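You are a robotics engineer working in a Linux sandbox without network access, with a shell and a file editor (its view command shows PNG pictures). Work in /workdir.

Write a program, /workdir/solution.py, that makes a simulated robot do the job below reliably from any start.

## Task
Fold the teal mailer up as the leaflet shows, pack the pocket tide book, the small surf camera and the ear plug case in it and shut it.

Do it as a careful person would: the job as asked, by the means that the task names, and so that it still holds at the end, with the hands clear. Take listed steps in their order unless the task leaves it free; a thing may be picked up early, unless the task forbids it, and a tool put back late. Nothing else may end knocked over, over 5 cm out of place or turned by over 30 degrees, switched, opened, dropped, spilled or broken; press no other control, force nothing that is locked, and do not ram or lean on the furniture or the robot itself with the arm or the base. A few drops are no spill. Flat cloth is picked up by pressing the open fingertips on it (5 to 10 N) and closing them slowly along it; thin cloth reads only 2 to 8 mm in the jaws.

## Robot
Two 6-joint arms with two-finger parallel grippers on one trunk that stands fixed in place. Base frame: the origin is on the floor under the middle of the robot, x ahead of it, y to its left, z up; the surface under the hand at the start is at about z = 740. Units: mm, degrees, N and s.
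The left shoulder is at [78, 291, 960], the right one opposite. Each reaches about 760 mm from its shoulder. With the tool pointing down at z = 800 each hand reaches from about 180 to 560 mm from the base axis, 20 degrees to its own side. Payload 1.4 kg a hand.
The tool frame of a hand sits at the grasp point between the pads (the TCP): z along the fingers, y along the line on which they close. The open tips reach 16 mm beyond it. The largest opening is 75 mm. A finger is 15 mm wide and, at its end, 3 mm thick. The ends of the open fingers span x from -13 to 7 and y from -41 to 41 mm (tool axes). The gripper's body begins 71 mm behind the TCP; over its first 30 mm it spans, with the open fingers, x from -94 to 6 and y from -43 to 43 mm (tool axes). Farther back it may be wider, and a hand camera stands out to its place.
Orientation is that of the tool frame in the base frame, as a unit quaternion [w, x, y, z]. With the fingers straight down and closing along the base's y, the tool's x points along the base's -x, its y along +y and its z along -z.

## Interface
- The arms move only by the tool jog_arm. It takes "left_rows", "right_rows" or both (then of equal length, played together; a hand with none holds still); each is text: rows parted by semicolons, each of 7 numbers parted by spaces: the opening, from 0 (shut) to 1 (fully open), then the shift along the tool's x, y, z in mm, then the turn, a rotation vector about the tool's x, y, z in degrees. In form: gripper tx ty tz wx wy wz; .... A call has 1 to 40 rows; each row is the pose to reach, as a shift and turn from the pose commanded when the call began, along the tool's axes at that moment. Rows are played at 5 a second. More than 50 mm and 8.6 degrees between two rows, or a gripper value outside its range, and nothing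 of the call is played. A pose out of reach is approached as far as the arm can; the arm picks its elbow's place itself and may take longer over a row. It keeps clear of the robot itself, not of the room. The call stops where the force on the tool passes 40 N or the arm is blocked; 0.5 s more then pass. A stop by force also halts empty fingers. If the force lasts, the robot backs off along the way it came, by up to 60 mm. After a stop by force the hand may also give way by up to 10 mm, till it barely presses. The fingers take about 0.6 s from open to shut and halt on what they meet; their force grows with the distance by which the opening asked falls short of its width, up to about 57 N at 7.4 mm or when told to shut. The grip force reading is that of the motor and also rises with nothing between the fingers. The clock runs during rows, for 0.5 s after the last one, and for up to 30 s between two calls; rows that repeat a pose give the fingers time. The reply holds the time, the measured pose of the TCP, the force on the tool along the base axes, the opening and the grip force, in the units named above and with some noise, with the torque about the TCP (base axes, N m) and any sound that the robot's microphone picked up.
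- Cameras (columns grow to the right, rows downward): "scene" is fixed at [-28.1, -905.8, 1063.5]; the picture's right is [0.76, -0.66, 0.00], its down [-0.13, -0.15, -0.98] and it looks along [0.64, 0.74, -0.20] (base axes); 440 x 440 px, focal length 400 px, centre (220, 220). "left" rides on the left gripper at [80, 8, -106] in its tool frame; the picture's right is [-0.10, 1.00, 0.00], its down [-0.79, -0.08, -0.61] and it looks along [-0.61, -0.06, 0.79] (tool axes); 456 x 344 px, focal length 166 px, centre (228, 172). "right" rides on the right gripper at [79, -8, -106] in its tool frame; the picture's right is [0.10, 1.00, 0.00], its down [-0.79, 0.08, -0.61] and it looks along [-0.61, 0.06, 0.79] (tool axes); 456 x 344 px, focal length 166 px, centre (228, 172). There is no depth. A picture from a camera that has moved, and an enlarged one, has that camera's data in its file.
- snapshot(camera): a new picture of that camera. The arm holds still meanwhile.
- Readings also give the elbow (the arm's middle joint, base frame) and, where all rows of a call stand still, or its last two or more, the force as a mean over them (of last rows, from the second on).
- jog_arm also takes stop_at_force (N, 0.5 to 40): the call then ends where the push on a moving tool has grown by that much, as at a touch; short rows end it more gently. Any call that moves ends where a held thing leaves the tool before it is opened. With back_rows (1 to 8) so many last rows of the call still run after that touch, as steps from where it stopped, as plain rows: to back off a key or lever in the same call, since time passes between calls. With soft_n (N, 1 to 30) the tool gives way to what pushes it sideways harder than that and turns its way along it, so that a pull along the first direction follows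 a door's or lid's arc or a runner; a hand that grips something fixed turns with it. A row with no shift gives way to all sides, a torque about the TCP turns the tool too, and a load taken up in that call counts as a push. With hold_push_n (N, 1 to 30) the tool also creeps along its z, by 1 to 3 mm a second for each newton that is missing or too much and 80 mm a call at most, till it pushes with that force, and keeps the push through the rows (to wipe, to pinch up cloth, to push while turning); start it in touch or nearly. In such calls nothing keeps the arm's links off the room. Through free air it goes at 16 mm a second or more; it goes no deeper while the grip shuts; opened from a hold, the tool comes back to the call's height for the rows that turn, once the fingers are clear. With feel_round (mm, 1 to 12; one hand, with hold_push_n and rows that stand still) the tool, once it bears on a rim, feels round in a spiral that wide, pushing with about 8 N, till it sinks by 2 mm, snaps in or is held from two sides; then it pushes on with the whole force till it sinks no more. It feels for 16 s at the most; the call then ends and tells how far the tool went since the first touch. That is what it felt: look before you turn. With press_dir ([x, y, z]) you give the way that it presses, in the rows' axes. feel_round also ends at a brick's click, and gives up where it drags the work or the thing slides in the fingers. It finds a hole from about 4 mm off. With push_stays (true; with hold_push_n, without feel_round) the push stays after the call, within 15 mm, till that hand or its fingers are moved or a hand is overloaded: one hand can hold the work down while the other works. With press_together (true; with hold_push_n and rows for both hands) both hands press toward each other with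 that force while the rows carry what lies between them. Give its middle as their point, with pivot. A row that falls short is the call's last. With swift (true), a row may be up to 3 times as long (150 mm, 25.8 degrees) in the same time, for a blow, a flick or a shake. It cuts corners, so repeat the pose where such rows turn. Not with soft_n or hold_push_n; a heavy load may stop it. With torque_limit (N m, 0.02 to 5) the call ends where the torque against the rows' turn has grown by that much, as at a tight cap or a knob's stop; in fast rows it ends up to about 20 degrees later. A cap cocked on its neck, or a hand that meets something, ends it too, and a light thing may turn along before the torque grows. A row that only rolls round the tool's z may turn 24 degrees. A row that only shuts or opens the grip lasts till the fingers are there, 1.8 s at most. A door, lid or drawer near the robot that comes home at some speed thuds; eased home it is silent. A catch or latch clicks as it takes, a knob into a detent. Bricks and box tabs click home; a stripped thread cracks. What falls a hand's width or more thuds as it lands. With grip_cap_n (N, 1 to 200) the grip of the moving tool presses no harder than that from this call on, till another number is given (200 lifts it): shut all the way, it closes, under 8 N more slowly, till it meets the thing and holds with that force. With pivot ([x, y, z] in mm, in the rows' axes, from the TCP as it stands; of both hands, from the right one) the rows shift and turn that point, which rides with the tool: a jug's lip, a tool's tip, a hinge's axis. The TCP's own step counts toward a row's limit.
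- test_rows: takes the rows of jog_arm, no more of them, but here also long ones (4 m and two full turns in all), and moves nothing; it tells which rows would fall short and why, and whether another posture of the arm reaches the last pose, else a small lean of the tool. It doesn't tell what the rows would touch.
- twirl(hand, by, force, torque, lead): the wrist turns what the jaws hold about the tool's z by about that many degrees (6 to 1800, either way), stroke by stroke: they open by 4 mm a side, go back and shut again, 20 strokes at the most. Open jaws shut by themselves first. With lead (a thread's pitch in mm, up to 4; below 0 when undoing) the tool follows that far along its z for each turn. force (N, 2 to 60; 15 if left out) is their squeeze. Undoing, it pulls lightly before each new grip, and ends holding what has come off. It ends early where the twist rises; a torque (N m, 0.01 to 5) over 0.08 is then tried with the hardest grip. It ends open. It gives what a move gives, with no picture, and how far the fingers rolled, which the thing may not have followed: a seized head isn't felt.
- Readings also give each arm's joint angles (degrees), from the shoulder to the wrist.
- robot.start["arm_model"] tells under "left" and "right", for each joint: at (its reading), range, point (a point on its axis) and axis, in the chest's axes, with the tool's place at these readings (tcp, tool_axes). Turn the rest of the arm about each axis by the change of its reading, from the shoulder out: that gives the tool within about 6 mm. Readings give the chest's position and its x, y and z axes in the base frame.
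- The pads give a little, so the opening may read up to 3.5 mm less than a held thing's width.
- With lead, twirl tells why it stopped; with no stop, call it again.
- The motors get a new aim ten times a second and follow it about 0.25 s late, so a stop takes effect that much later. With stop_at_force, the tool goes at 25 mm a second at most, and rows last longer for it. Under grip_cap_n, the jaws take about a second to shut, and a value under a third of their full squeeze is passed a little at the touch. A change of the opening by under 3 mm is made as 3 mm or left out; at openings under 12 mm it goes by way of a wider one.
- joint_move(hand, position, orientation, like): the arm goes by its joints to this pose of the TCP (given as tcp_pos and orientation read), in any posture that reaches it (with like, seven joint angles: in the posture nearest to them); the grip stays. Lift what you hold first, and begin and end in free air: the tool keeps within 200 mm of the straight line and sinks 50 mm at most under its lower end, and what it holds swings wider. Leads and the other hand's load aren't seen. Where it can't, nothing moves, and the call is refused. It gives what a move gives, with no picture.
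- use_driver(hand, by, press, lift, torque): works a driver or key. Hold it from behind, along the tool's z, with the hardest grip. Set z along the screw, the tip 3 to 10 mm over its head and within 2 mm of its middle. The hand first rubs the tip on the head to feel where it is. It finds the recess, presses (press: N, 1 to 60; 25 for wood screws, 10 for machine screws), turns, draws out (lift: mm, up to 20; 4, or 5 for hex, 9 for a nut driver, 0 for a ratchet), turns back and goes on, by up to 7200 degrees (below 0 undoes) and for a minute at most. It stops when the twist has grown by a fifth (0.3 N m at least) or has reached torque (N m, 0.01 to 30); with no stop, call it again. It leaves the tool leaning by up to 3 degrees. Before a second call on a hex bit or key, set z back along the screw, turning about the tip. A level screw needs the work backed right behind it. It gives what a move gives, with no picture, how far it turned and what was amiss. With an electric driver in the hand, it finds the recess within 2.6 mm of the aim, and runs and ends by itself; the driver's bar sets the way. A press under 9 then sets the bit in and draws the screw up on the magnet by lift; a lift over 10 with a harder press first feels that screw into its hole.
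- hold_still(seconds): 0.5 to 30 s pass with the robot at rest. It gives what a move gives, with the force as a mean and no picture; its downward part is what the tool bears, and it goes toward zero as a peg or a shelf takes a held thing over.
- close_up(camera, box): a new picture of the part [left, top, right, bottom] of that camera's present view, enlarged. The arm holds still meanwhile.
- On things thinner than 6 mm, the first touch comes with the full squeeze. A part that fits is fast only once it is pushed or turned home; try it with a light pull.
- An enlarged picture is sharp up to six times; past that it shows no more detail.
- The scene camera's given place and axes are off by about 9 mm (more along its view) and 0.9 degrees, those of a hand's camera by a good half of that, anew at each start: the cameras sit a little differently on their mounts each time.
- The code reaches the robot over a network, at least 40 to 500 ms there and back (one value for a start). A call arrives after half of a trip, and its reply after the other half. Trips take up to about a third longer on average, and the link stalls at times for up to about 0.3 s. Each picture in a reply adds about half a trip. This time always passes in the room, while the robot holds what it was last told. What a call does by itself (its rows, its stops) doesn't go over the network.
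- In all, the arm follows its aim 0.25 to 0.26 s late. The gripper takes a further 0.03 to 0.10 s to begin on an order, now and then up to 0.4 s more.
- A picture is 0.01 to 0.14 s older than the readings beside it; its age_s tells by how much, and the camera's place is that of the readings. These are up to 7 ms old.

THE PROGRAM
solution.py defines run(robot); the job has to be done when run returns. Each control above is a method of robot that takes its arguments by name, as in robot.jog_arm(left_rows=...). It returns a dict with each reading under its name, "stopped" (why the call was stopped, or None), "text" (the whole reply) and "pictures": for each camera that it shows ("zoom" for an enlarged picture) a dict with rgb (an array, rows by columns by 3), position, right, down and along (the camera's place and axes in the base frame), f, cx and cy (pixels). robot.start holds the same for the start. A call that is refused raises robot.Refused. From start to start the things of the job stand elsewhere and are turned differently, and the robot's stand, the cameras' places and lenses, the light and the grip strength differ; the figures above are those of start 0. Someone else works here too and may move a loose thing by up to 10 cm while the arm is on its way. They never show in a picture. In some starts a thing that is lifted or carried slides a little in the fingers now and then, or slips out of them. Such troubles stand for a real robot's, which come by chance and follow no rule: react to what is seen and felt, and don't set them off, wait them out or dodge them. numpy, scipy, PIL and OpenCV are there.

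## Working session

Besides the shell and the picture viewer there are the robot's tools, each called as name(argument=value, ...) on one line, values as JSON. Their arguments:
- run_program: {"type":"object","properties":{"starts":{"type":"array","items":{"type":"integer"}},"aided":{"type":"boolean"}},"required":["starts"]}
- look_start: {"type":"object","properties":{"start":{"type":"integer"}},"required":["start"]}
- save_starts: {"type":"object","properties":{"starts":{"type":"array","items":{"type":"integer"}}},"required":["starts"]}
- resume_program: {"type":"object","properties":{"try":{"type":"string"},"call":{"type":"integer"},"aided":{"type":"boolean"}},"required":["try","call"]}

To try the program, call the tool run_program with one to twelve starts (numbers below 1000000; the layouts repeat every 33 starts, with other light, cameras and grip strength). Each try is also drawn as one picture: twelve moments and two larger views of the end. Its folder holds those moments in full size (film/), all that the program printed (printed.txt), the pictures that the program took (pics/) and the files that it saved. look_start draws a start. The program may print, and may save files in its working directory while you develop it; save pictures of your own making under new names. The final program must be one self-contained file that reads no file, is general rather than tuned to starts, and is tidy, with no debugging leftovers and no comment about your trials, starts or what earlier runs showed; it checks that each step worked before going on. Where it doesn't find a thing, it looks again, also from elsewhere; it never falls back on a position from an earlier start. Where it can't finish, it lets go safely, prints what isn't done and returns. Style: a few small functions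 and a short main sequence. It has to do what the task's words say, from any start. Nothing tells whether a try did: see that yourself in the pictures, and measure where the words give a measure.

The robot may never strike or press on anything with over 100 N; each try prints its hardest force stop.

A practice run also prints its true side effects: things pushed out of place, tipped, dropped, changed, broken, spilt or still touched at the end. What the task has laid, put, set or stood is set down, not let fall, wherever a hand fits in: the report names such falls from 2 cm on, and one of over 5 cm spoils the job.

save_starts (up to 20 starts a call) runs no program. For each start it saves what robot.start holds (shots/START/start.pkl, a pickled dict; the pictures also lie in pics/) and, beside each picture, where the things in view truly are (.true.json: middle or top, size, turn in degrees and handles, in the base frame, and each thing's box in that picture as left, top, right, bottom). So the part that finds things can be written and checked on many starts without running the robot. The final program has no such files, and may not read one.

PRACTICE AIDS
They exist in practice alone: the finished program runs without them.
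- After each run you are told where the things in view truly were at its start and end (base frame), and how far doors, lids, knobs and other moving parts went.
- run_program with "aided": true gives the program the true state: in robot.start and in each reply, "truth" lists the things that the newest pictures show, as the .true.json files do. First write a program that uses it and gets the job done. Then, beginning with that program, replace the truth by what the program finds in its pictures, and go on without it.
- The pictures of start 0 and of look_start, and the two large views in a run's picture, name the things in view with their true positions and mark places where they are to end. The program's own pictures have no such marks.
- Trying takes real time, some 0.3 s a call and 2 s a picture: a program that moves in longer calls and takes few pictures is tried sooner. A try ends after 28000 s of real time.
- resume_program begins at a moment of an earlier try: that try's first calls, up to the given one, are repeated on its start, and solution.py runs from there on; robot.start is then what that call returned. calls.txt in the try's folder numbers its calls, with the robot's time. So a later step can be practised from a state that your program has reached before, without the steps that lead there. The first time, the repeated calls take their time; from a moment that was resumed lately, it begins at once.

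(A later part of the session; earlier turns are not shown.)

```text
truly, parts that move: teal mailer right lid wing turns from 90 (shut) to 0 (open) degrees: 0 at the start, -0.3 to 155.4 on the way, 92.2 at the end; teal mailer tuck flap turns from 90 (shut) to 0 (open) degrees: -0 at the start, -0 to 134.6 on the way, 88.3 at the end; teal mailer lid turns from 90 (shut) to 0 (open) degrees: -0 at the start, -10.3 to 91.4 on the way, 91.3 at the end; teal mailer right back ear turns from 90 (shut) to 0 (open) degrees: 0 at the start, -53.7 to 154.8 on the way, 89.5 at the end; teal mailer back wall turns from 90 (shut) to 0 (open) degrees: -0 at the start, -0 to 153.5 on the way, 91.1 at the end; teal mailer left lid wing turns from 90 (shut) to 0 (open) degrees: 0 at the start, -0.3 to 161.9 on the way, 95.5 at the end; teal mailer right outer wall turns from 90 (shut) to 0 (open) degrees: -0 at the start, -0 to 90.4 on the way, 89.6 at the end; teal mailer right wall top turns from 90 (shut) to 0 (open) degrees: 0 at the start, 0 to 98.7 on the way, 88.6 at the end
The mailer is folded, packed and shut.

start 658: the program ran to its end; ended at 1658 s after 914 calls; force stops 0; side effects: none; picture: runs/153_start658/film.png
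truly, at the start (base frame, mm): teal mailer middle [493.0, -45.0, 741.0], turned 3.0 degrees; pocket tide book middle [390.0, 302.0, 748.0], turned -81.0 degrees; teal mailer inside top [493.0, -41.0, 743.0], turned 3.0 degrees; small surf camera middle [265.0, -260.0, 752.0], turned 109.0 degrees; ear plug case middle [297.0, 187.0, 749.0], turned -124.0 degrees; teal mailer left lid wing middle [382.0, 119.0, 741.0], turned to 0.0 degrees (shut 90.0, open 0.0); teal mailer left front ear middle [387.0, -135.0, 741.0], turned to -0.0 degrees (shut 90.0, open 0.0); teal mailer left inner wall middle [302.0, -55.0, 741.0], turned to 0.0 degrees (shut 90.0, open 0.0); teal mailer left wall top middle [336.0, -53.0, 741.0], turned to 0.0 degrees (shut 90.0, open 0.0); teal mailer left outer wall middle [371.0, -51.0, 741.0], turned to -0.0 degrees (shut 90.0, open 0.0); teal mailer tuck flap middle [480.0, 205.0, 741.0], turned to -0.0 degrees (shut 90.0, open 0.0); teal mailer lid middle [484.0, 124.0, 741.0], turned to -0.0 degrees (shut 90.0, open 0.0); teal mailer left back ear middle [378.0, 33.0, 741.0], turned to 0.0 degrees (shut 90.0, open 0.0); teal mailer front wall middle [498.0, -130.0, 741.0], turned to 0.0 degrees (shut 90.0, open 0.0); teal mailer back wall middle [489.0, 41.0, 741.0], turned to -0.0 degrees (shut 90.0, open 0.0); teal mailer right lid wing middle [587.0, 130.0, 741.0], turned to 0.0 degrees (shut 90.0, open 0.0)
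truly, at the end (base frame, mm): teal mailer middle [456.0, 107.0, 741.0], turned -92.0 degrees; teal mailer inside top [460.0, 107.0, 743.0], turned -92.0 degrees; small surf camera middle [435.0, 129.0, 755.0], turned -91.0 degrees; teal mailer left wall top middle [458.0, 195.0, 805.0], turned to 90.2 degrees (shut 90.0, open 0.0); teal mailer left front ear middle [428.0, 196.0, 772.0], turned to 89.5 degrees (shut 90.0, open 0.0); teal mailer left outer wall middle [459.0, 198.0, 773.0], turned to 89.6 degrees (shut 90.0, open 0.0); teal mailer left inner wall middle [458.0, 191.0, 774.0], turned to 89.1 degrees (shut 90.0, open 0.0); teal mailer left lid wing middle [459.0, 183.0, 779.0], turned to 98.7 degrees (shut 90.0, open 0.0); teal mailer left back ear middle [488.0, 194.0, 771.0], turned to 89.5 degrees (shut 90.0, open 0.0); teal mailer front wall middle [401.0, 109.0, 773.0], turned to 89.3 degrees (shut 90.0, open 0.0); teal mailer tuck flap middle [404.0, 109.0, 772.0], turned to 88.2 degrees (shut 90.0, open 0.0); teal mailer lid middle [456.0, 107.0, 802.0], turned to 91.4 degrees (shut 90.0, open 0.0); leaflet middle [635.0, -422.0, 873.0], turned -74.0 degrees; teal mailer back wall middle [509.0, 106.0, 773.0], turned to 91.1 degrees (shut 90.0, open 0.0); teal mailer right wall top middle [453.0, 20.0, 805.0], turned to 89.5 degrees (shut 90.0, open 0.0); teal mailer right lid wing middle [454.0, 31.0, 779.0], turned to 97.4 degrees (shut 90.0, open 0.0)
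truly, parts that move: teal mailer left lid wing turns from 90 (shut) to 0 (open) degrees: 0 at the start, 0 to 166.9 on the way, 98.7 at the end; teal mailer left front ear turns from 90 (shut) to 0 (open) degrees: -0 at the start, -8.6 to 154.5 on the way, 89.5 at the end; teal mailer left inner wall turns from 90 (shut) to 0 (open) degrees: 0 at the start, 0 to 105.6 on the way, 89.1 at the end; teal mailer left wall top turns from 90 (shut) to 0 (open) degrees: 0 at the start, 0 to 98.6 on the way, 90.2 at the end; teal mailer left outer wall turns from 90 (shut) to 0 (open) degrees: -0 at the start, -0 to 90.4 on the way, 89.6 at the end; teal mailer tuck flap turns from 90 (shut) to 0 (open) degrees: -0 at the start, -0 to 127.7 on the way, 88.2 at the end; teal mailer lid turns from 90 (shut) to 0 (open) degrees: -0 at the start, -5.2 to 91.4 on the way, 91.4 at the end; teal mailer left back ear turns from 90 (shut) to 0 (open) degrees: 0 at the start, -29.3 to 158.6 on the way, 89.5 at the end
Step not achieved at attempt 1: shutting the lid
The mailer is folded, packed and shut.

start 628: the program ran to its end; ended at 1548 s after 946 calls; force stops 0; side effects: none; picture: runs/153_start628/film.png
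truly, at the start (base frame, mm): teal mailer middle [453.0, 200.0, 741.0], turned -178.0 degrees; pocket tide book middle [563.0, 454.0, 748.0], turned 177.0 degrees; teal mailer inside top [453.0, 196.0, 743.0], turned -178.0 degrees; small surf camera middle [338.0, -148.0, 752.0], turned -45.0 degrees; ear plug case middle [305.0, 400.0, 749.0], turned 51.0 degrees; teal mailer right front ear middle [339.0, 280.0, 741.0], turned to -0.0 degrees (shut 90.0, open 0.0); teal mailer right wall top middle [296.0, 195.0, 741.0], turned to 0.0 degrees (shut 90.0, open 0.0); teal mailer right lid wing middle [357.0, 27.0, 741.0], turned to 0.0 degrees (shut 90.0, open 0.0); teal mailer right inner wall middle [262.0, 193.0, 741.0], turned to 0.0 degrees (shut 90.0, open 0.0); teal mailer right outer wall middle [331.0, 196.0, 741.0], turned to -0.0 degrees (shut 90.0, open 0.0); teal mailer right back ear middle [345.0, 112.0, 741.0], turned to 0.0 degrees (shut 90.0, open 0.0); teal mailer front wall middle [450.0, 286.0, 741.0], turned to 0.0 degrees (shut 90.0, open 0.0); teal mailer lid middle [459.0, 31.0, 741.0], turned to -0.0 degrees (shut 90.0, open 0.0); teal mailer back wall middle [456.0, 115.0, 741.0], turned to -0.0 degrees (shut 90.0, open 0.0); teal mailer tuck flap middle [462.0, -49.0, 741.0], turned to -0.0 degrees (shut 90.0, open 0.0); teal mailer left front ear middle [561.0, 289.0, 741.0], turned to -0.0 degrees (shut 90.0, open 0.0)
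truly, at the end (base frame, mm): teal mailer middle [455.0, 98.0, 741.0], turned -94.0 degrees; teal mailer inside top [459.0, 97.0, 743.0], turned -94.0 degrees; small surf camera middle [438.0, 123.0, 755.0], turned -94.0 degrees; teal mailer left wall top middle [461.0, 185.0, 805.0], turned to 88.8 degrees (shut 90.0, open 0.0); teal mailer left front ear middle [430.0, 187.0, 772.0], turned to 89.5 degrees (shut 90.0, open 0.0); teal mailer left outer wall middle [461.0, 188.0, 773.0], turned to 89.6 degrees (shut 90.0, open 0.0); teal mailer left inner wall middle [460.0, 181.0, 774.0], turned to 90.5 degrees (shut 90.0, open 0.0); teal mailer left lid wing middle [461.0, 174.0, 779.0], turned to 98.2 degrees (shut 90.0, open 0.0); teal mailer left back ear middle [490.0, 183.0, 771.0], turned to 89.5 degrees (shut 90.0, open 0.0); teal mailer front wall middle [400.0, 101.0, 773.0], turned to 89.2 degrees (shut 90.0, open 0.0); teal mailer tuck flap middle [403.0, 101.0, 772.0], turned to 88.3 degrees (shut 90.0, open 0.0); teal mailer lid middle [455.0, 98.0, 802.0], turned to 91.3 degrees (shut 90.0, open 0.0); teal mailer back wall middle [508.0, 94.0, 773.0], turned to 91.2 degrees (shut 90.0, open 0.0); teal mailer right wall top middle [449.0, 10.0, 805.0], turned to 89.1 degrees (shut 90.0, open 0.0); teal mailer right front ear middle [418.0, 12.0, 772.0], turned to 89.5 degrees (shut 90.0, open 0.0); teal mailer right lid wing middle [451.0, 20.0, 779.0], turned to 94.0 degrees (shut 90.0, open 0.0)
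truly, parts that move: teal mailer right front ear turns from 90 (shut) to 0 (open) degrees: -0 at the start, -12.4 to 154.2 on the way, 89.5 at the end; teal mailer right wall top turns from 90 (shut) to 0 (open) degrees: 0 at the start, 0 to 97.7 on the way, 89.1 at the end; teal mailer right lid wing turns from 90 (shut) to 0 (open) degrees: 0 at the start, 0 to 158.2 on the way, 94 at the end; teal mailer right inner wall turns from 90 (shut) to 0 (open) degrees: 0 at the start, 0 to 114.3 on the way, 90.3 at the end; teal mailer right outer wall turns from 90 (shut) to 0 (open) degrees: -0 at the start, -0 to 90.5 on the way, 89.6 at the end; teal mailer right back ear turns from 90 (shut) to 0 (open) degrees: 0 at the start, -31.1 to 154.6 on the way, 89.5 at the end; teal mailer front wall turns from 90 (shut) to 0 (open) degrees: 0 at the start, 0 to 142.4 on the way, 89.2 at the end; teal mailer lid turns from 90 (shut) to 0 (open) degrees: -0 at the start, -5.6 to 91.4 on the way, 91.3 at the end
Trouble: it found no way there; nothing moved
Step not achieved at attempt 1: putting the leaflet back
The mailer is folded, packed and shut.

start 629: the program ran to its end; ended at 1838 s after 930 calls; force stops 0; side effects: none; picture: runs/153_start629/film.png
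truly, at the start (base frame, mm): teal mailer middle [398.0, -26.0, 741.0], turned -48.0 degrees; pocket tide book middle [521.0, 270.0, 748.0], turned -7.0 degrees; teal mailer inside top [401.0, -23.0, 743.0], turned -48.0 degrees; small surf camera middle [307.0, -185.0, 752.0], turned -11.0 degrees; ear plug case middle [380.0, 239.0, 749.0], turned -33.0 degrees; teal mailer front wall middle [334.0, -83.0, 741.0], turned to 0.0 degrees (shut 90.0, open 0.0); teal mailer right front ear middle [409.0, -165.0, 741.0], turned to -0.0 degrees (shut 90.0, open 0.0); teal mailer left front ear middle [261.0, 1.0, 741.0], turned to -0.0 degrees (shut 90.0, open 0.0); teal mailer right outer wall middle [479.0, -118.0, 741.0], turned to -0.0 degrees (shut 90.0, open 0.0); teal mailer left outer wall middle [316.0, 66.0, 741.0], turned to -0.0 degrees (shut 90.0, open 0.0); teal mailer right wall top middle [502.0, -144.0, 741.0], turned to 0.0 degrees (shut 90.0, open 0.0); teal mailer left wall top middle [293.0, 92.0, 741.0], turned to 0.0 degrees (shut 90.0, open 0.0); teal mailer back wall middle [462.0, 31.0, 741.0], turned to -0.0 degrees (shut 90.0, open 0.0); teal mailer right inner wall middle [525.0, -169.0, 741.0], turned to 0.0 degrees (shut 90.0, open 0.0); teal mailer right back ear middle [534.0, -53.0, 741.0], turned to 0.0 degrees (shut 90.0, open 0.0); teal mailer left inner wall middle [270.0, 117.0, 741.0], turned to 0.0 degrees (shut 90.0, open 0.0)
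truly, at the end (base frame, mm): teal mailer middle [435.0, 109.0, 741.0], turned -88.0 degrees; teal mailer inside top [439.0, 109.0, 743.0], turned -88.0 degrees; small surf camera middle [413.0, 129.0, 755.0], turned 93.0 degrees; teal mailer left wall top middle [432.0, 196.0, 805.0], turned to 89.3 degrees (shut 90.0, open 0.0); teal mailer left front ear middle [401.0, 195.0, 772.0], turned to 89.5 degrees (shut 90.0, open 0.0); teal mailer left outer wall middle [432.0, 200.0, 773.0], turned to 89.6 degrees (shut 90.0, open 0.0); teal mailer left inner wall middle [432.0, 193.0, 774.0], turned to 90.0 degrees (shut 90.0, open 0.0); teal mailer left back ear middle [461.0, 197.0, 771.0], turned to 89.5 degrees (shut 90.0, open 0.0); teal mailer front wall middle [381.0, 107.0, 773.0], turned to 89.4 degrees (shut 90.0, open 0.0); teal mailer tuck flap middle [384.0, 107.0, 772.0], turned to 88.1 degrees (shut 90.0, open 0.0); teal mailer lid middle [436.0, 109.0, 802.0], turned to 91.5 degrees (shut 90.0, open 0.0); teal mailer back wall middle [489.0, 111.0, 773.0], turned to 91.0 degrees (shut 90.0, open 0.0); teal mailer right wall top middle [439.0, 21.0, 805.0], turned to 88.7 degrees (shut 90.0, open 0.0); teal mailer right front ear middle [408.0, 20.0, 772.0], turned to 89.5 degrees (shut 90.0, open 0.0); teal mailer right lid wing middle [440.0, 29.0, 779.0], turned to 89.5 degrees (shut 90.0, open 0.0); teal mailer right inner wall middle [439.0, 25.0, 774.0], turned to 90.7 degrees (shut 90.0, open 0.0)
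truly, parts that move: teal mailer front wall turns from 90 (shut) to 0 (open) degrees: 0 at the start, 0 to 142.2 on the way, 89.4 at the end; teal mailer right front ear turns from 90 (shut) to 0 (open) degrees: -0 at the start, -12.1 to 152.2 on the way, 89.5 at the end; teal mailer left front ear turns from 90 (shut) to 0 (open) degrees: -0 at the start, -12.1 to 157.2 on the way, 89.5 at the end; teal mailer right outer wall turns from 90 (shut) to 0 (open) degrees: -0 at the start, -0 to 90.5 on the way, 89.6 at the end; teal mailer left outer wall turns from 90 (shut) to 0 (open) degrees: -0 at the start, -0 to 90.5 on the way, 89.6 at the end; teal mailer right wall top turns from 90 (shut) to 0 (open) degrees: 0 at the start, 0 to 98.2 on the way, 88.7 at the end; teal mailer left wall top turns from 90 (shut) to 0 (open) degrees: 0 at the start, -0.1 to 99.1 on the way, 89.3 at the end; teal mailer back wall turns from 90 (shut) to 0 (open) degrees: -0 at the start, -0.1 to 151.5 on the way, 91 at the end
Trouble: the book was not between the jaws
Step not achieved at attempt 1: setting the book aside
Step not achieved at attempt 1: folding the lid's right wing
The mailer is folded, packed and shut.

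start 632: the program ran to its end; ended at 713 s after 489 calls; force stops 2, the hardest at 40 N; side effects: none; picture: runs/153_start632/film.png
truly, at the start (base frame, mm): teal mailer middle [333.0, 43.0, 741.0], turned 44.0 degrees; pocket tide book middle [524.0, 318.0, 748.0], turned -80.0 degrees; teal mailer inside top [330.0, 46.0, 743.0], turned 44.0 degrees; small surf camera middle [343.0, -202.0, 752.0], turned -120.0 degrees; ear plug case middle [499.0, 466.0, 749.0], turned -45.0 degrees; teal mailer left outer wall middle [245.0, -42.0, 741.0], turned to -0.0 degrees (shut 90.0, open 0.0); teal mailer left wall top middle [220.0, -66.0, 741.0], turned to 0.0 degrees (shut 90.0, open 0.0); teal mailer left back ear middle [195.0, 26.0, 741.0], turned to 0.0 degrees (shut 90.0, open 0.0); teal mailer right lid wing middle [289.0, 237.0, 741.0], turned to 0.0 degrees (shut 90.0, open 0.0); teal mailer left front ear middle [312.0, -95.0, 741.0], turned to -0.0 degrees (shut 90.0, open 0.0); teal mailer left inner wall middle [196.0, -90.0, 741.0], turned to 0.0 degrees (shut 90.0, open 0.0); teal mailer back wall middle [274.0, 105.0, 741.0], turned to -0.0 degrees (shut 90.0, open 0.0); teal mailer front wall middle [393.0, -18.0, 741.0], turned to 0.0 degrees (shut 90.0, open 0.0); teal mailer right back ear middle [355.0, 181.0, 741.0], turned to 0.0 degrees (shut 90.0, open 0.0); teal mailer left lid wing middle [141.0, 94.0, 741.0], turned to 0.0 degrees (shut 90.0, open 0.0); teal mailer lid middle [215.0, 165.0, 741.0], turned to -0.0 degrees (shut 90.0, open 0.0)
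truly, at the end (base frame, mm): teal mailer middle [371.0, 208.0, 741.0], turned -12.0 degrees; pocket tide book middle [449.0, 561.0, 748.0], turned -1.0 degrees; teal mailer inside top [372.0, 212.0, 743.0], turned -12.0 degrees; small surf camera middle [344.0, -340.0, 752.0], turned -90.0 degrees; ear plug case middle [340.0, 562.0, 749.0], turned -65.0 degrees; teal mailer tuck flap middle [390.0, 301.0, 933.0], turned to -0.1 degrees (shut 90.0, open 0.0); teal mailer left lid wing middle [286.0, 305.0, 855.0], turned to 0.0 degrees (shut 90.0, open 0.0); teal mailer lid middle [387.0, 284.0, 855.0], turned to -0.9 degrees (shut 90.0, open 0.0); teal mailer left back ear middle [278.0, 298.0, 769.0], turned to -24.1 degrees (shut 90.0, open 0.0); teal mailer back wall middle [383.0, 267.0, 773.0], turned to 78.6 degrees (shut 90.0, open 0.0); teal mailer right lid wing middle [487.0, 264.0, 855.0], turned to -0.4 degrees (shut 90.0, open 0.0); teal mailer left outer wall middle [251.0, 233.0, 742.0], turned to 0.1 degrees (shut 90.0, open 0.0); teal mailer left wall top middle [217.0, 240.0, 742.0], turned to -0.0 degrees (shut 90.0, open 0.0); teal mailer left inner wall middle [184.0, 246.0, 742.0], turned to -0.1 degrees (shut 90.0, open 0.0); teal mailer left front ear middle [250.0, 168.0, 770.0], turned to -0.5 degrees (shut 90.0, open 0.0); teal mailer front wall middle [359.0, 146.0, 771.0], turned to 72.5 degrees (shut 90.0, open 0.0)
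truly, parts that move: teal mailer left outer wall turns from 90 (shut) to 0 (open) degrees: -0 at the start, -0 to 2.9 on the way, 0.1 at the end; teal mailer left wall top turns from 90 (shut) to 0 (open) degrees: 0 at the start, 0 to 0.2 on the way, -0 at the end; teal mailer left back ear turns from 90 (shut) to 0 (open) degrees: 0 at the start, -55.3 to 0.1 on the way, -24.1 at the end; teal mailer right lid wing turns from 90 (shut) to 0 (open) degrees: 0 at the start, -0.5 to 0 on the way, -0.4 at the end; teal mailer left front ear turns from 90 (shut) to 0 (open) degrees: -0 at the start, -0.6 to -0 on the way, -0.5 at the end; teal mailer left inner wall turns from 90 (shut) to 0 (open) degrees: 0 at the start, -0.1 to 0 on the way, -0.1 at the end; teal mailer back wall turns from 90 (shut) to 0 (open) degrees: -0 at the start, -0.2 to 154 on the way, 78.6 at the end; teal mailer front wall turns from 90 (shut) to 0 (open) degrees: 0 at the start, 0 to 132.3 on the way, 72.5 at the end
Trouble: stopped in row 7 (right hand): the force on the tool passed its limit at 40 N (the readings are from after the stop); the commanded pose is now the measured one
Step not achieved at attempt 1: raising the front wall
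Trouble: stopped in row 11 (left hand): the force on the tool passed its limit at 40 N (the readings are from after the stop); the commanded pose is now the measured one
Step not achieved at attempt 2: raising the front wall
Trouble: row 1 steps farther than a row can; nothing moved
Step not achieved at attempt 3: raising the front wall
Trouble: row 1 steps farther than a row can; nothing moved
Step not achieved at attempt 4: raising the front wall
Trouble: row 1 steps farther than a row can; nothing moved
Step not achieved at attempt 5: raising the front wall
Not done: raising the front wall; turning the mailer; folding the left ears; folding the right ears; raising the left outer wall; raising the right outer wall; locking the right inner wall; locking the left inner wall; packing the book; packing the case; packing the camera; folding the tuck flap; folding the lid's right wing; folding the lid's left wing; shutting the lid; putting the leaflet back

start 633: the program ran to its end; ended at 1991 s after 1061 calls; force stops 0; side effects: none; picture: runs/153_start633/film.png
truly, at the start (base frame, mm): teal mailer middle [321.0, 35.0, 741.0], turned -76.0 degrees; pocket tide book middle [402.0, 311.0, 748.0], turned -6.0 degrees; teal mailer inside top [325.0, 36.0, 743.0], turned -76.0 degrees; small surf camera middle [285.0, -328.0, 752.0], turned -20.0 degrees; ear plug case middle [293.0, 347.0, 749.0], turned 110.0 degrees; teal mailer left inner wall middle [276.0, 221.0, 741.0], turned to 0.0 degrees (shut 90.0, open 0.0); teal mailer left wall top middle [284.0, 188.0, 741.0], turned to 0.0 degrees (shut 90.0, open 0.0); teal mailer left outer wall middle [292.0, 154.0, 741.0], turned to -0.0 degrees (shut 90.0, open 0.0); teal mailer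 left back ear middle [377.0, 163.0, 741.0], turned to 0.0 degrees (shut 90.0, open 0.0); teal mailer left front ear middle [213.0, 123.0, 741.0], turned to -0.0 degrees (shut 90.0, open 0.0); teal mailer left lid wing middle [462.0, 174.0, 741.0], turned to 0.0 degrees (shut 90.0, open 0.0); teal mailer right front ear middle [265.0, -93.0, 741.0], turned to -0.0 degrees (shut 90.0, open 0.0); teal mailer front wall middle [238.0, 15.0, 741.0], turned to 0.0 degrees (shut 90.0, open 0.0); teal mailer right outer wall middle [350.0, -84.0, 741.0], turned to -0.0 degrees (shut 90.0, open 0.0); teal mailer right wall top middle [358.0, -118.0, 741.0], turned to 0.0 degrees (shut 90.0, open 0.0); teal mailer back wall middle [404.0, 55.0, 741.0], turned to -0.0 degrees (shut 90.0, open 0.0)
truly, at the end (base frame, mm): teal mailer middle [453.0, 92.0, 741.0], turned -93.0 degrees; pocket tide book middle [451.0, 48.0, 751.0], turned -2.0 degrees; teal mailer inside top [457.0, 92.0, 743.0], turned -93.0 degrees; ear plug case middle [474.0, 117.0, 752.0], turned 8.0 degrees; teal mailer left wall top middle [456.0, 180.0, 805.0], turned to 90.3 degrees (shut 90.0, open 0.0); teal mailer left outer wall middle [457.0, 183.0, 773.0], turned to 89.6 degrees (shut 90.0, open 0.0); teal mailer left inner wall middle [456.0, 176.0, 774.0], turned to 89.1 degrees (shut 90.0, open 0.0); teal mailer left lid wing middle [457.0, 169.0, 779.0], turned to 95.5 degrees (shut 90.0, open 0.0); teal mailer front wall middle [398.0, 94.0, 773.0], turned to 89.2 degrees (shut 90.0, open 0.0); teal mailer tuck flap middle [401.0, 94.0, 772.0], turned to 88.2 degrees (shut 90.0, open 0.0); teal mailer lid middle [453.0, 92.0, 802.0], turned to 91.4 degrees (shut 90.0, open 0.0); teal mailer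 back wall middle [506.0, 90.0, 773.0], turned to 91.2 degrees (shut 90.0, open 0.0); leaflet middle [674.0, -293.0, 873.0], turned -93.0 degrees; teal mailer right wall top middle [449.0, 4.0, 805.0], turned to 89.2 degrees (shut 90.0, open 0.0); teal mailer right front ear middle [418.0, 6.0, 772.0], turned to 89.5 degrees (shut 90.0, open 0.0); teal mailer right lid wing middle [450.0, 13.0, 779.0], turned to 91.5 degrees (shut 90.0, open 0.0)
truly, parts that move: teal mailer left inner wall turns from 90 (shut) to 0 (open) degrees: 0 at the start, -0.1 to 105.1 on the way, 89.1 at the end; teal mailer left wall top turns from 90 (shut) to 0 (open) degrees: 0 at the start, -0.2 to 99.1 on the way, 90.3 at the end; teal mailer left outer wall turns from 90 (shut) to 0 (open) degrees: -0 at the start, -0 to 90.5 on the way, 89.6 at the end; teal mailer left back ear turns from 90 (shut) to 0 (open) degrees: 0 at the start, -52.5 to 168 on the way, 89.5 at the end; teal mailer left front ear turns from 90 (shut) to 0 (open) degrees: -0 at the start, -8.1 to 156.2 on the way, 89.5 at the end; teal mailer left lid wing turns from 90 (shut) to 0 (open) degrees: 0 at the start, 0 to 163 on the way, 95.5 at the end; teal mailer right front ear turns from 90 (shut) to 0 (open) degrees: -0 at the start, -8.1 to 149.7 on the way, 89.5 at the end; teal mailer front wall turns from 90 (shut) to 0 (open) degrees: 0 at the start, 0 to 140.4 on the way, 89.2 at the end
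Trouble: the camera was not between the jaws
Step not achieved at attempt 1: packing the camera
Trouble: it found no way there; nothing moved
Step not achieved at attempt 1: putting the leaflet back
Trouble: it found no way there; nothing moved
Step not achieved at attempt 2: putting the leaflet back
Trouble: it found no way there; nothing moved
Step not achieved at attempt 3: putting the leaflet back
Trouble: it found no way there; nothing moved
Step not achieved at attempt 4: putting the leaflet back
Trouble: it found no way there; nothing moved
Step not achieved at attempt 5: putting the leaflet back
Not done: putting the leaflet back

start 634: the program ran to its end; ended at 1595 s after 851 calls; force stops 0; side effects: none; picture: runs/153_start634/film.png
truly, at the start (base frame, mm): teal mailer middle [384.0, -16.0, 741.0], turned -21.0 degrees; pocket tide book middle [490.0, 318.0, 748.0], turned -153.0 degrees; teal mailer inside top [386.0, -12.0, 743.0], turned -21.0 degrees; small surf camera middle [338.0, -390.0, 752.0], turned -108.0 degrees; ear plug case middle [346.0, 307.0, 749.0], turned -91.0 degrees; teal mailer front wall middle [354.0, -96.0, 741.0], turned to 0.0 degrees (shut 90.0, open 0.0); teal mailer left back ear middle [310.0, 102.0, 741.0], turned to 0.0 degrees (shut 90.0, open 0.0); teal mailer left lid wing middle [348.0, 179.0, 741.0], turned to 0.0 degrees (shut 90.0, open 0.0); teal mailer left front ear middle [250.0, -55.0, 741.0], turned to -0.0 degrees (shut 90.0, open 0.0); teal mailer left wall top middle [237.0, 40.0, 741.0], turned to -0.0 degrees (shut 90.0, open 0.0); teal mailer left outer wall middle [270.0, 27.0, 741.0], turned to -0.0 degrees (shut 90.0, open 0.0); teal mailer left inner wall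 middle [205.0, 52.0, 741.0], turned to -0.0 degrees (shut 90.0, open 0.0); teal mailer right front ear middle [459.0, -134.0, 741.0], turned to -0.0 degrees (shut 90.0, open 0.0); teal mailer lid middle [444.0, 142.0, 741.0], turned to -0.0 degrees (shut 90.0, open 0.0); teal mailer back wall middle [415.0, 64.0, 741.0], turned to -0.0 degrees (shut 90.0, open 0.0); teal mailer tuck flap middle [473.0, 217.0, 741.0], turned to -0.0 degrees (shut 90.0, open 0.0)
truly, at the end (base frame, mm): teal mailer middle [458.0, 117.0, 741.0], turned -86.0 degrees; teal mailer inside top [462.0, 117.0, 743.0], turned -86.0 degrees; small surf camera middle [433.0, 140.0, 755.0], turned -86.0 degrees; teal mailer left wall top middle [452.0, 204.0, 805.0], turned to 90.2 degrees (shut 90.0, open 0.0); teal mailer left front ear middle [421.0, 202.0, 772.0], turned to 89.5 degrees (shut 90.0, open 0.0); teal mailer left outer wall middle [451.0, 208.0, 773.0], turned to 89.6 degrees (shut 90.0, open 0.0); teal mailer left inner wall middle [452.0, 201.0, 774.0], turned to 89.2 degrees (shut 90.0, open 0.0); teal mailer left lid wing middle [453.0, 194.0, 779.0], turned to 95.2 degrees (shut 90.0, open 0.0); teal mailer left back ear middle [481.0, 206.0, 771.0], turned to 89.5 degrees (shut 90.0, open 0.0); teal mailer front wall middle [403.0, 113.0, 773.0], turned to 89.3 degrees (shut 90.0, open 0.0); teal mailer tuck flap middle [406.0, 113.0, 772.0], turned to 88.4 degrees (shut 90.0, open 0.0); teal mailer lid middle [458.0, 117.0, 802.0], turned to 91.2 degrees (shut 90.0, open 0.0); teal mailer back wall middle [511.0, 120.0, 773.0], turned to 91.1 degrees (shut 90.0, open 0.0); teal mailer right wall top middle [463.0, 29.0, 805.0], turned to 84.9 degrees (shut 90.0, open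 0.0); teal mailer right lid wing middle [464.0, 39.0, 779.0], turned to 92.2 degrees (shut 90.0, open 0.0); teal mailer right front ear middle [433.0, 27.0, 772.0], turned to 89.5 degrees (shut 90.0, open 0.0)
truly, parts that move: teal mailer front wall turns from 90 (shut) to 0 (open) degrees: 0 at the start, 0 to 140.5 on the way, 89.3 at the end; teal mailer left back ear turns from 90 (shut) to 0 (open) degrees: 0 at the start, -37.3 to 158 on the way, 89.5 at the end; teal mailer left lid wing turns from 90 (shut) to 0 (open) degrees: 0 at the start, -0.1 to 161.1 on the way, 95.2 at the end; teal mailer left front ear turns from 90 (shut) to 0 (open) degrees: -0 at the start, -10.9 to 154.4 on the way, 89.5 at the end; teal mailer left wall top turns from 90 (shut) to 0 (open) degrees: -0 at the start, -0 to 98.3 on the way, 90.2 at the end; teal mailer left outer wall turns from 90 (shut) to 0 (open) degrees: -0 at the start, -0 to 90.4 on the way, 89.6 at the end; teal mailer left inner wall turns from 90 (shut) to 0 (open) degrees: -0 at the start, -0.1 to 106.1 on the way, 89.2 at the end; teal mailer right front ear turns from 90 (shut) to 0 (open) degrees: -0 at the start, -10.9 to 156.1 on the way, 89.5 at the end
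Step not achieved at attempt 1: packing the camera
The mailer is folded, packed and shut.

start 636: the program ran to its end; ended at 1465 s after 829 calls; force stops 0; side effects: none; picture: runs/153_start636/film.png
truly, at the start (base frame, mm): teal mailer middle [394.0, -67.0, 741.0], turned -76.0 degrees; pocket tide book middle [475.0, 265.0, 748.0], turned 149.0 degrees; teal mailer inside top [398.0, -66.0, 743.0], turned -76.0 degrees; small surf camera middle [335.0, -362.0, 752.0], turned -117.0 degrees; ear plug case middle [301.0, 332.0, 749.0], turned 177.0 degrees; teal mailer front wall middle [312.0, -89.0, 741.0], turned to 0.0 degrees (shut 90.0, open 0.0); teal mailer right front ear middle [341.0, -196.0, 741.0], turned to -0.0 degrees (shut 90.0, open 0.0); teal mailer right outer wall middle [425.0, -186.0, 741.0], turned to -0.0 degrees (shut 90.0, open 0.0); teal mailer left front ear middle [285.0, 19.0, 741.0], turned to -0.0 degrees (shut 90.0, open 0.0); teal mailer left inner wall middle [347.0, 118.0, 741.0], turned to 0.0 degrees (shut 90.0, open 0.0); teal mailer left wall top middle [355.0, 85.0, 741.0], turned to 0.0 degrees (shut 90.0, open 0.0); teal mailer right wall top middle [434.0, -220.0, 741.0], turned to 0.0 degrees (shut 90.0, open 0.0); teal mailer left outer wall middle [364.0, 51.0, 741.0], turned to -0.0 degrees (shut 90.0, open 0.0); teal mailer back wall middle [477.0, -46.0, 741.0], turned to -0.0 degrees (shut 90.0, open 0.0); teal mailer right inner wall middle [442.0, -253.0, 741.0], turned to 0.0 degrees (shut 90.0, open 0.0); teal mailer right back ear middle [504.0, -154.0, 741.0], turned to 0.0 degrees (shut 90.0, open 0.0)
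truly, at the end (base frame, mm): teal mailer middle [437.0, 104.0, 741.0], turned -92.0 degrees; teal mailer inside top [441.0, 103.0, 743.0], turned -92.0 degrees; small surf camera middle [418.0, 128.0, 755.0], turned -92.0 degrees; teal mailer left wall top middle [439.0, 191.0, 805.0], turned to 89.1 degrees (shut 90.0, open 0.0); teal mailer left front ear middle [409.0, 192.0, 772.0], turned to 89.5 degrees (shut 90.0, open 0.0); teal mailer left outer wall middle [439.0, 195.0, 773.0], turned to 89.6 degrees (shut 90.0, open 0.0); teal mailer left inner wall middle [439.0, 187.0, 774.0], turned to 90.2 degrees (shut 90.0, open 0.0); teal mailer left lid wing middle [440.0, 181.0, 779.0], turned to 95.4 degrees (shut 90.0, open 0.0); teal mailer left back ear middle [469.0, 190.0, 771.0], turned to 89.5 degrees (shut 90.0, open 0.0); teal mailer front wall middle [382.0, 105.0, 773.0], turned to 89.2 degrees (shut 90.0, open 0.0); teal mailer tuck flap middle [385.0, 105.0, 772.0], turned to 88.2 degrees (shut 90.0, open 0.0); teal mailer lid middle [437.0, 104.0, 802.0], turned to 91.3 degrees (shut 90.0, open 0.0); leaflet middle [618.0, -428.0, 873.0], turned -94.0 degrees; teal mailer back wall middle [490.0, 102.0, 773.0], turned to 91.2 degrees (shut 90.0, open 0.0); teal mailer right wall top middle [434.0, 16.0, 805.0], turned to 88.2 degrees (shut 90.0, open 0.0); teal mailer right front ear middle [404.0, 17.0, 772.0], turned to 89.5 degrees (shut 90.0, open 0.0)
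truly, parts that move: teal mailer front wall turns from 90 (shut) to 0 (open) degrees: 0 at the start, 0 to 141.6 on the way, 89.2 at the end; teal mailer right front ear turns from 90 (shut) to 0 (open) degrees: -0 at the start, -10.7 to 152.5 on the way, 89.5 at the end; teal mailer right outer wall turns from 90 (shut) to 0 (open) degrees: -0 at the start, -0 to 90.5 on the way, 89.6 at the end; teal mailer left front ear turns from 90 (shut) to 0 (open) degrees: -0 at the start, -10.7 to 156.1 on the way, 89.5 at the end; teal mailer left inner wall turns from 90 (shut) to 0 (open) degrees: 0 at the start, 0 to 108 on the way, 90.2 at the end; teal mailer left wall top turns from 90 (shut) to 0 (open) degrees: 0 at the start, -0.1 to 98.6 on the way, 89.1 at the end; teal mailer right wall top turns from 90 (shut) to 0 (open) degrees: 0 at the start, -0.1 to 98.5 on the way, 88.2 at the end; teal mailer left outer wall turns from 90 (shut) to 0 (open) degrees: -0 at the start, -0 to 90.5 on the way, 89.6 at the end
The mailer is folded, packed and shut.

start 638: the program ran to its end; ended at 1497 s after 901 calls; force stops 0; side effects: none; picture: runs/153_start638/film.png
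truly, at the start (base frame, mm): teal mailer middle [401.0, 217.0, 741.0], turned -132.0 degrees; pocket tide book middle [459.0, 499.0, 748.0], turned 111.0 degrees; teal mailer inside top [404.0, 215.0, 743.0], turned -132.0 degrees; small surf camera middle [271.0, -278.0, 752.0], turned -51.0 degrees; ear plug case middle [246.0, 299.0, 749.0], turned 113.0 degrees; teal mailer right inner wall middle [273.0, 74.0, 741.0], turned to 0.0 degrees (shut 90.0, open 0.0); teal mailer right wall top middle [296.0, 100.0, 741.0], turned to 0.0 degrees (shut 90.0, open 0.0); teal mailer right outer wall middle [319.0, 126.0, 741.0], turned to -0.0 degrees (shut 90.0, open 0.0); teal mailer right back ear middle [389.0, 78.0, 741.0], turned to 0.0 degrees (shut 90.0, open 0.0); teal mailer front wall middle [337.0, 274.0, 741.0], turned to 0.0 degrees (shut 90.0, open 0.0); teal mailer right front ear middle [264.0, 190.0, 741.0], turned to -0.0 degrees (shut 90.0, open 0.0); teal mailer right lid wing middle [459.0, 28.0, 741.0], turned to 0.0 degrees (shut 90.0, open 0.0); teal mailer left front ear middle [412.0, 356.0, 741.0], turned to -0.0 degrees (shut 90.0, open 0.0); teal mailer left outer wall middle [482.0, 309.0, 741.0], turned to -0.0 degrees (shut 90.0, open 0.0); teal mailer back wall middle [465.0, 160.0, 741.0], turned to -0.0 degrees (shut 90.0, open 0.0); teal mailer left wall top middle [505.0, 335.0, 741.0], turned to 0.0 degrees (shut 90.0, open 0.0)
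truly, at the end (base frame, mm): teal mailer middle [446.0, 112.0, 741.0], turned -92.0 degrees; pocket tide book middle [451.0, 68.0, 751.0], turned -3.0 degrees; teal mailer inside top [450.0, 112.0, 743.0], turned -92.0 degrees; ear plug case middle [472.0, 145.0, 752.0], turned -10.0 degrees; teal mailer left wall top middle [449.0, 199.0, 805.0], turned to 90.3 degrees (shut 90.0, open 0.0); teal mailer left outer wall middle [449.0, 203.0, 773.0], turned to 89.6 degrees (shut 90.0, open 0.0); teal mailer left inner wall middle [449.0, 195.0, 774.0], turned to 89.0 degrees (shut 90.0, open 0.0); teal mailer left lid wing middle [450.0, 190.0, 779.0], turned to 92.3 degrees (shut 90.0, open 0.0); teal mailer front wall middle [392.0, 114.0, 773.0], turned to 89.3 degrees (shut 90.0, open 0.0); teal mailer tuck flap middle [395.0, 114.0, 772.0], turned to 88.4 degrees (shut 90.0, open 0.0); teal mailer lid middle [446.0, 112.0, 802.0], turned to 91.2 degrees (shut 90.0, open 0.0); teal mailer back wall middle [499.0, 110.0, 773.0], turned to 91.1 degrees (shut 90.0, open 0.0); teal mailer right wall top middle [442.0, 24.0, 805.0], turned to 90.1 degrees (shut 90.0, open 0.0); teal mailer right lid wing middle [444.0, 33.0, 779.0], turned to 91.9 degrees (shut 90.0, open 0.0)
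truly, parts that move: teal mailer right inner wall turns from 90 (shut) to 0 (open) degrees: 0 at the start, -0.1 to 107.9 on the way, 89.2 at the end; teal mailer right wall top turns from 90 (shut) to 0 (open) degrees: 0 at the start, 0 to 98.7 on the way, 90.1 at the end; teal mailer right outer wall turns from 90 (shut) to 0 (open) degrees: -0 at the start, -0 to 90.4 on the way, 89.6 at the end; teal mailer right back ear turns from 90 (shut) to 0 (open) degrees: 0 at the start, -45 to 156 on the way, 89.5 at the end; teal mailer front wall turns from 90 (shut) to 0 (open) degrees: 0 at the start, 0 to 142.2 on the way, 89.3 at the end; teal mailer right front ear turns from 90 (shut) to 0 (open) degrees: -0 at the start, -11.9 to 150.9 on the way, 89.5 at the end; teal mailer right lid wing turns from 90 (shut) to 0 (open) degrees: 0 at the start, -0.7 to 155.5 on the way, 91.9 at the end; teal mailer left front ear turns from 90 (shut) to 0 (open) degrees: -0 at the start, -11.9 to 155.3 on the way, 89.5 at the end
Trouble: the case was not between the jaws
Step not achieved at attempt 1: packing the case
The mailer is folded, packed and shut.

start 642: the program ran to its end; ended at 1534 s after 903 calls; force stops 0; side effects: none; picture: runs/153_start642/film.png
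truly, at the start (base frame, mm): teal mailer middle [397.0, -41.0, 741.0], turned -68.0 degrees; pocket tide book middle [405.0, 311.0, 748.0], turned -29.0 degrees; teal mailer inside top [400.0, -39.0, 743.0], turned -68.0 degrees; small surf camera middle [312.0, -288.0, 752.0], turned -96.0 degrees; ear plug case middle [463.0, 197.0, 749.0], turned 22.0 degrees; teal mailer right front ear middle [360.0, -175.0, 741.0], turned to -0.0 degrees (shut 90.0, open 0.0); teal mailer front wall middle [317.0, -72.0, 741.0], turned to 0.0 degrees (shut 90.0, open 0.0); teal mailer right outer wall middle [442.0, -154.0, 741.0], turned to -0.0 degrees (shut 90.0, open 0.0); teal mailer right wall top middle [455.0, -187.0, 741.0], turned to 0.0 degrees (shut 90.0, open 0.0); teal mailer left front ear middle [277.0, 32.0, 741.0], turned to -0.0 degrees (shut 90.0, open 0.0); teal mailer right inner wall middle [467.0, -219.0, 741.0], turned to 0.0 degrees (shut 90.0, open 0.0); teal mailer right back ear middle [516.0, -113.0, 741.0], turned to 0.0 degrees (shut 90.0, open 0.0); teal mailer back wall middle [476.0, -9.0, 741.0], turned to -0.0 degrees (shut 90.0, open 0.0); teal mailer left outer wall middle [351.0, 73.0, 741.0], turned to -0.0 degrees (shut 90.0, open 0.0); teal mailer left wall top middle [338.0, 106.0, 741.0], turned to 0.0 degrees (shut 90.0, open 0.0); teal mailer left back ear middle [434.0, 94.0, 741.0], turned to 0.0 degrees (shut 90.0, open 0.0)
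truly, at the end (base frame, mm): teal mailer middle [464.0, 99.0, 741.0], turned -88.0 degrees; teal mailer inside top [468.0, 99.0, 743.0], turned -88.0 degrees; small surf camera middle [437.0, 120.0, 755.0], turned -87.0 degrees; teal mailer left wall top middle [460.0, 187.0, 804.0], turned to 90.5 degrees (shut 90.0, open 0.0); teal mailer left front ear middle [430.0, 185.0, 772.0], turned to 89.5 degrees (shut 90.0, open 0.0); teal mailer left outer wall middle [460.0, 190.0, 773.0], turned to 89.6 degrees (shut 90.0, open 0.0); teal mailer left inner wall middle [460.0, 183.0, 773.0], turned to 88.8 degrees (shut 90.0, open 0.0); teal mailer left back ear middle [490.0, 188.0, 771.0], turned to 89.5 degrees (shut 90.0, open 0.0); teal mailer front wall middle [409.0, 97.0, 773.0], turned to 89.3 degrees (shut 90.0, open 0.0); teal mailer tuck flap middle [412.0, 97.0, 772.0], turned to 88.4 degrees (shut 90.0, open 0.0); teal mailer lid middle [464.0, 99.0, 802.0], turned to 91.2 degrees (shut 90.0, open 0.0); teal mailer back wall middle [517.0, 101.0, 773.0], turned to 91.1 degrees (shut 90.0, open 0.0); teal mailer right wall top middle [467.0, 11.0, 805.0], turned to 83.7 degrees (shut 90.0, open 0.0)
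truly, parts that move: teal mailer right front ear turns from 90 (shut) to 0 (open) degrees: -0 at the start, -13.6 to 151.5 on the way, 89.5 at the end; teal mailer front wall turns from 90 (shut) to 0 (open) degrees: 0 at the start, 0 to 143 on the way, 89.3 at the end; teal mailer right outer wall turns from 90 (shut) to 0 (open) degrees: -0 at the start, -0 to 90.5 on the way, 89.6 at the end; teal mailer right wall top turns from 90 (shut) to 0 (open) degrees: 0 at the start, 0 to 98.8 on the way, 83.7 at the end; teal mailer left front ear turns from 90 (shut) to 0 (open) degrees: -0 at the start, -13.6 to 153 on the way, 89.5 at the end; teal mailer right inner wall turns from 90 (shut) to 0 (open) degrees: 0 at the start, 0 to 112.3 on the way, 95.6 at the end; teal mailer right back ear turns from 90 (shut) to 0 (open) degrees: 0 at the start, -32.4 to 161 on the way, 89.5 at the end; teal mailer back wall turns from 90 (shut) to 0 (open) degrees: -0 at the start, -0 to 148.1 on the way, 91.1 at the end
Step not achieved at attempt 1: raising the front wall
Step not achieved at attempt 1: folding the tuck flap
Trouble: it found no way there; nothing moved
Step not achieved at attempt 2: folding the tuck flap
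The mailer is folded, packed and shut.
```

```bash
cd /workdir; ls runs/153_start632 runs/153_start632/film; tail -60 runs/153_start632/calls.txt | cut -c1-260
```

```text
runs/153_start632:
calls.txt
film
film.png
pics
printed.txt
solution.py

runs/153_start632/film:
00_0s.png
01_22s.png
02_60s.png
03_85s.png
04_122s.png
05_175s.png
06_217s.png
07_306s.png
08_386s.png
09_478s.png
10_657s.png
11_713s.png
427 631.9 s hold_still
428 632.0 s close_up
429 633.2 s joint_move
430 634.3 s hold_still
431 636.0 s joint_move
432 637.8 s hold_still
433 637.9 s close_up
434 639.7 s joint_move
435 640.8 s hold_still
436 642.6 s joint_move
437 644.4 s hold_still
438 648.0 s jog_arm
439 649.2 s jog_arm
440 651.8 s jog_arm
441 653.1 s joint_move
442 655.0 s hold_still
443 657.0 s jog_arm
444 659.0 s jog_arm
445 660.7 s jog_arm
446 662.1 s jog_arm
447 663.1 s jog_arm
448 664.7 s jog_arm
449 666.7 s jog_arm
450 668.1 s joint_move
451 669.2 s hold_still
452 670.8 s jog_arm
453 672.2 s jog_arm
454 673.1 s jog_arm
455 674.9 s jog_arm
456 676.9 s jog_arm
457 678.0 s joint_move
458 679.1 s hold_still
459 680.7 s jog_arm
460 681.5 s joint_move
461 682.6 s hold_still
462 684.2 s jog_arm
463 685.1 s joint_move
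464 686.2 s hold_still
465 687.3 s joint_move
466 689.1 s hold_still
467 689.2 s close_up
468 690.4 s joint_move
469 691.5 s hold_still
470 693.2 s joint_move
471 695.0 s hold_still
472 695.1 s close_up
473 696.8 s joint_move
474 698.0 s hold_still
475 700.4 s jog_arm
476 701.2 s joint_move
477 702.3 s hold_still
478 704.0 s jog_arm
479 704.8 s joint_move
480 705.9 s hold_still
481 707.5 s jog_arm
482 708.3 s joint_move
483 709.4 s hold_still
484 711.0 s jog_arm
485 711.8 s joint_move
486 712.9 s hold_still
```

View /workdir/runs/153_start632/film.png

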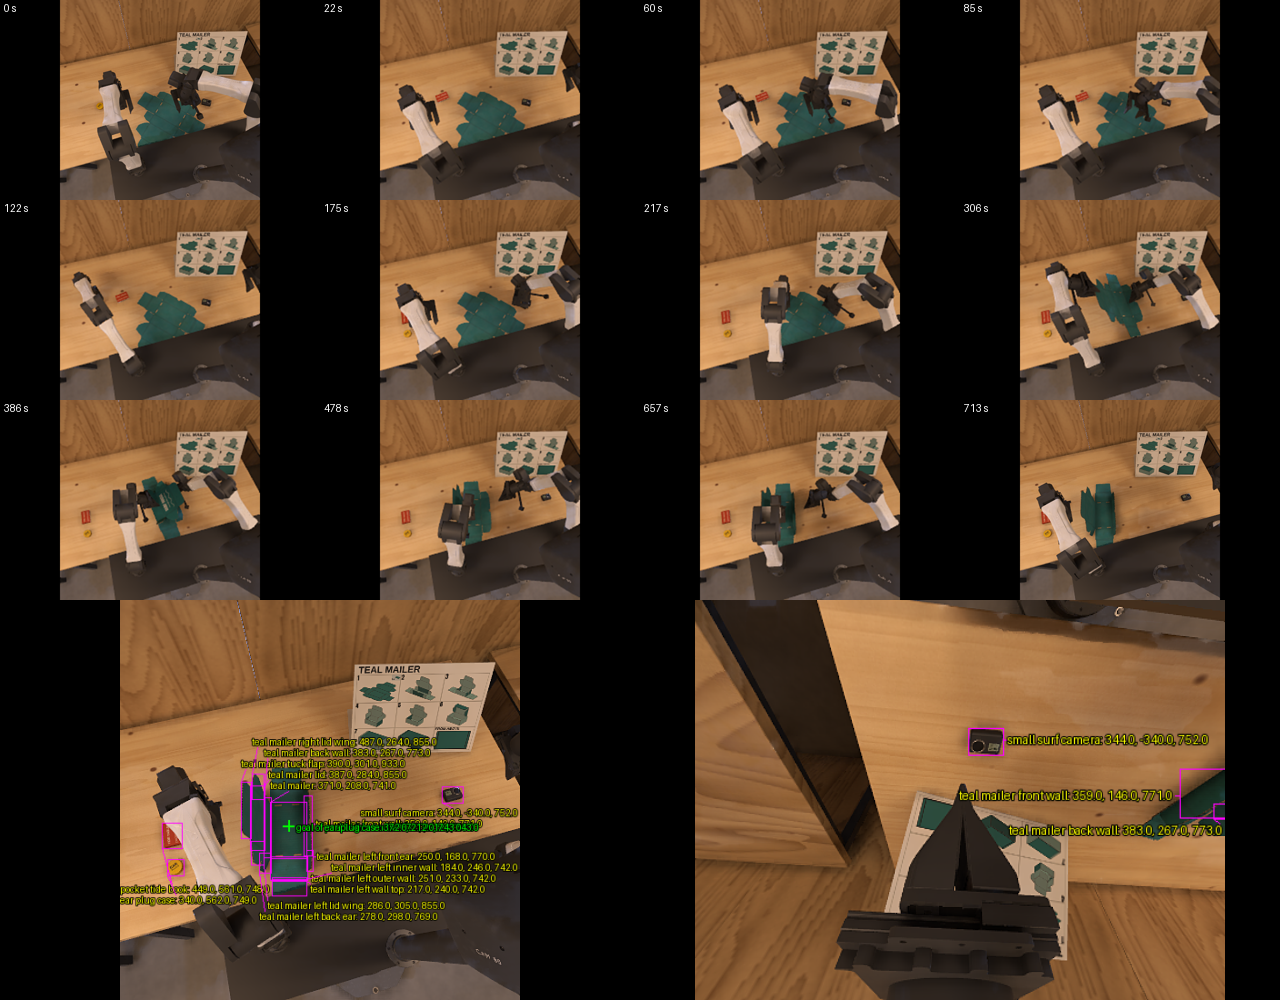

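save_starts(starts=[632,633])

```text
shots/632: start.pkl, pics/000_scene.true.json, pics/000_right.true.json, pics/000_left.true.json
shots/633: start.pkl, pics/000_scene.true.json, pics/000_right.true.json, pics/000_left.true.json
```

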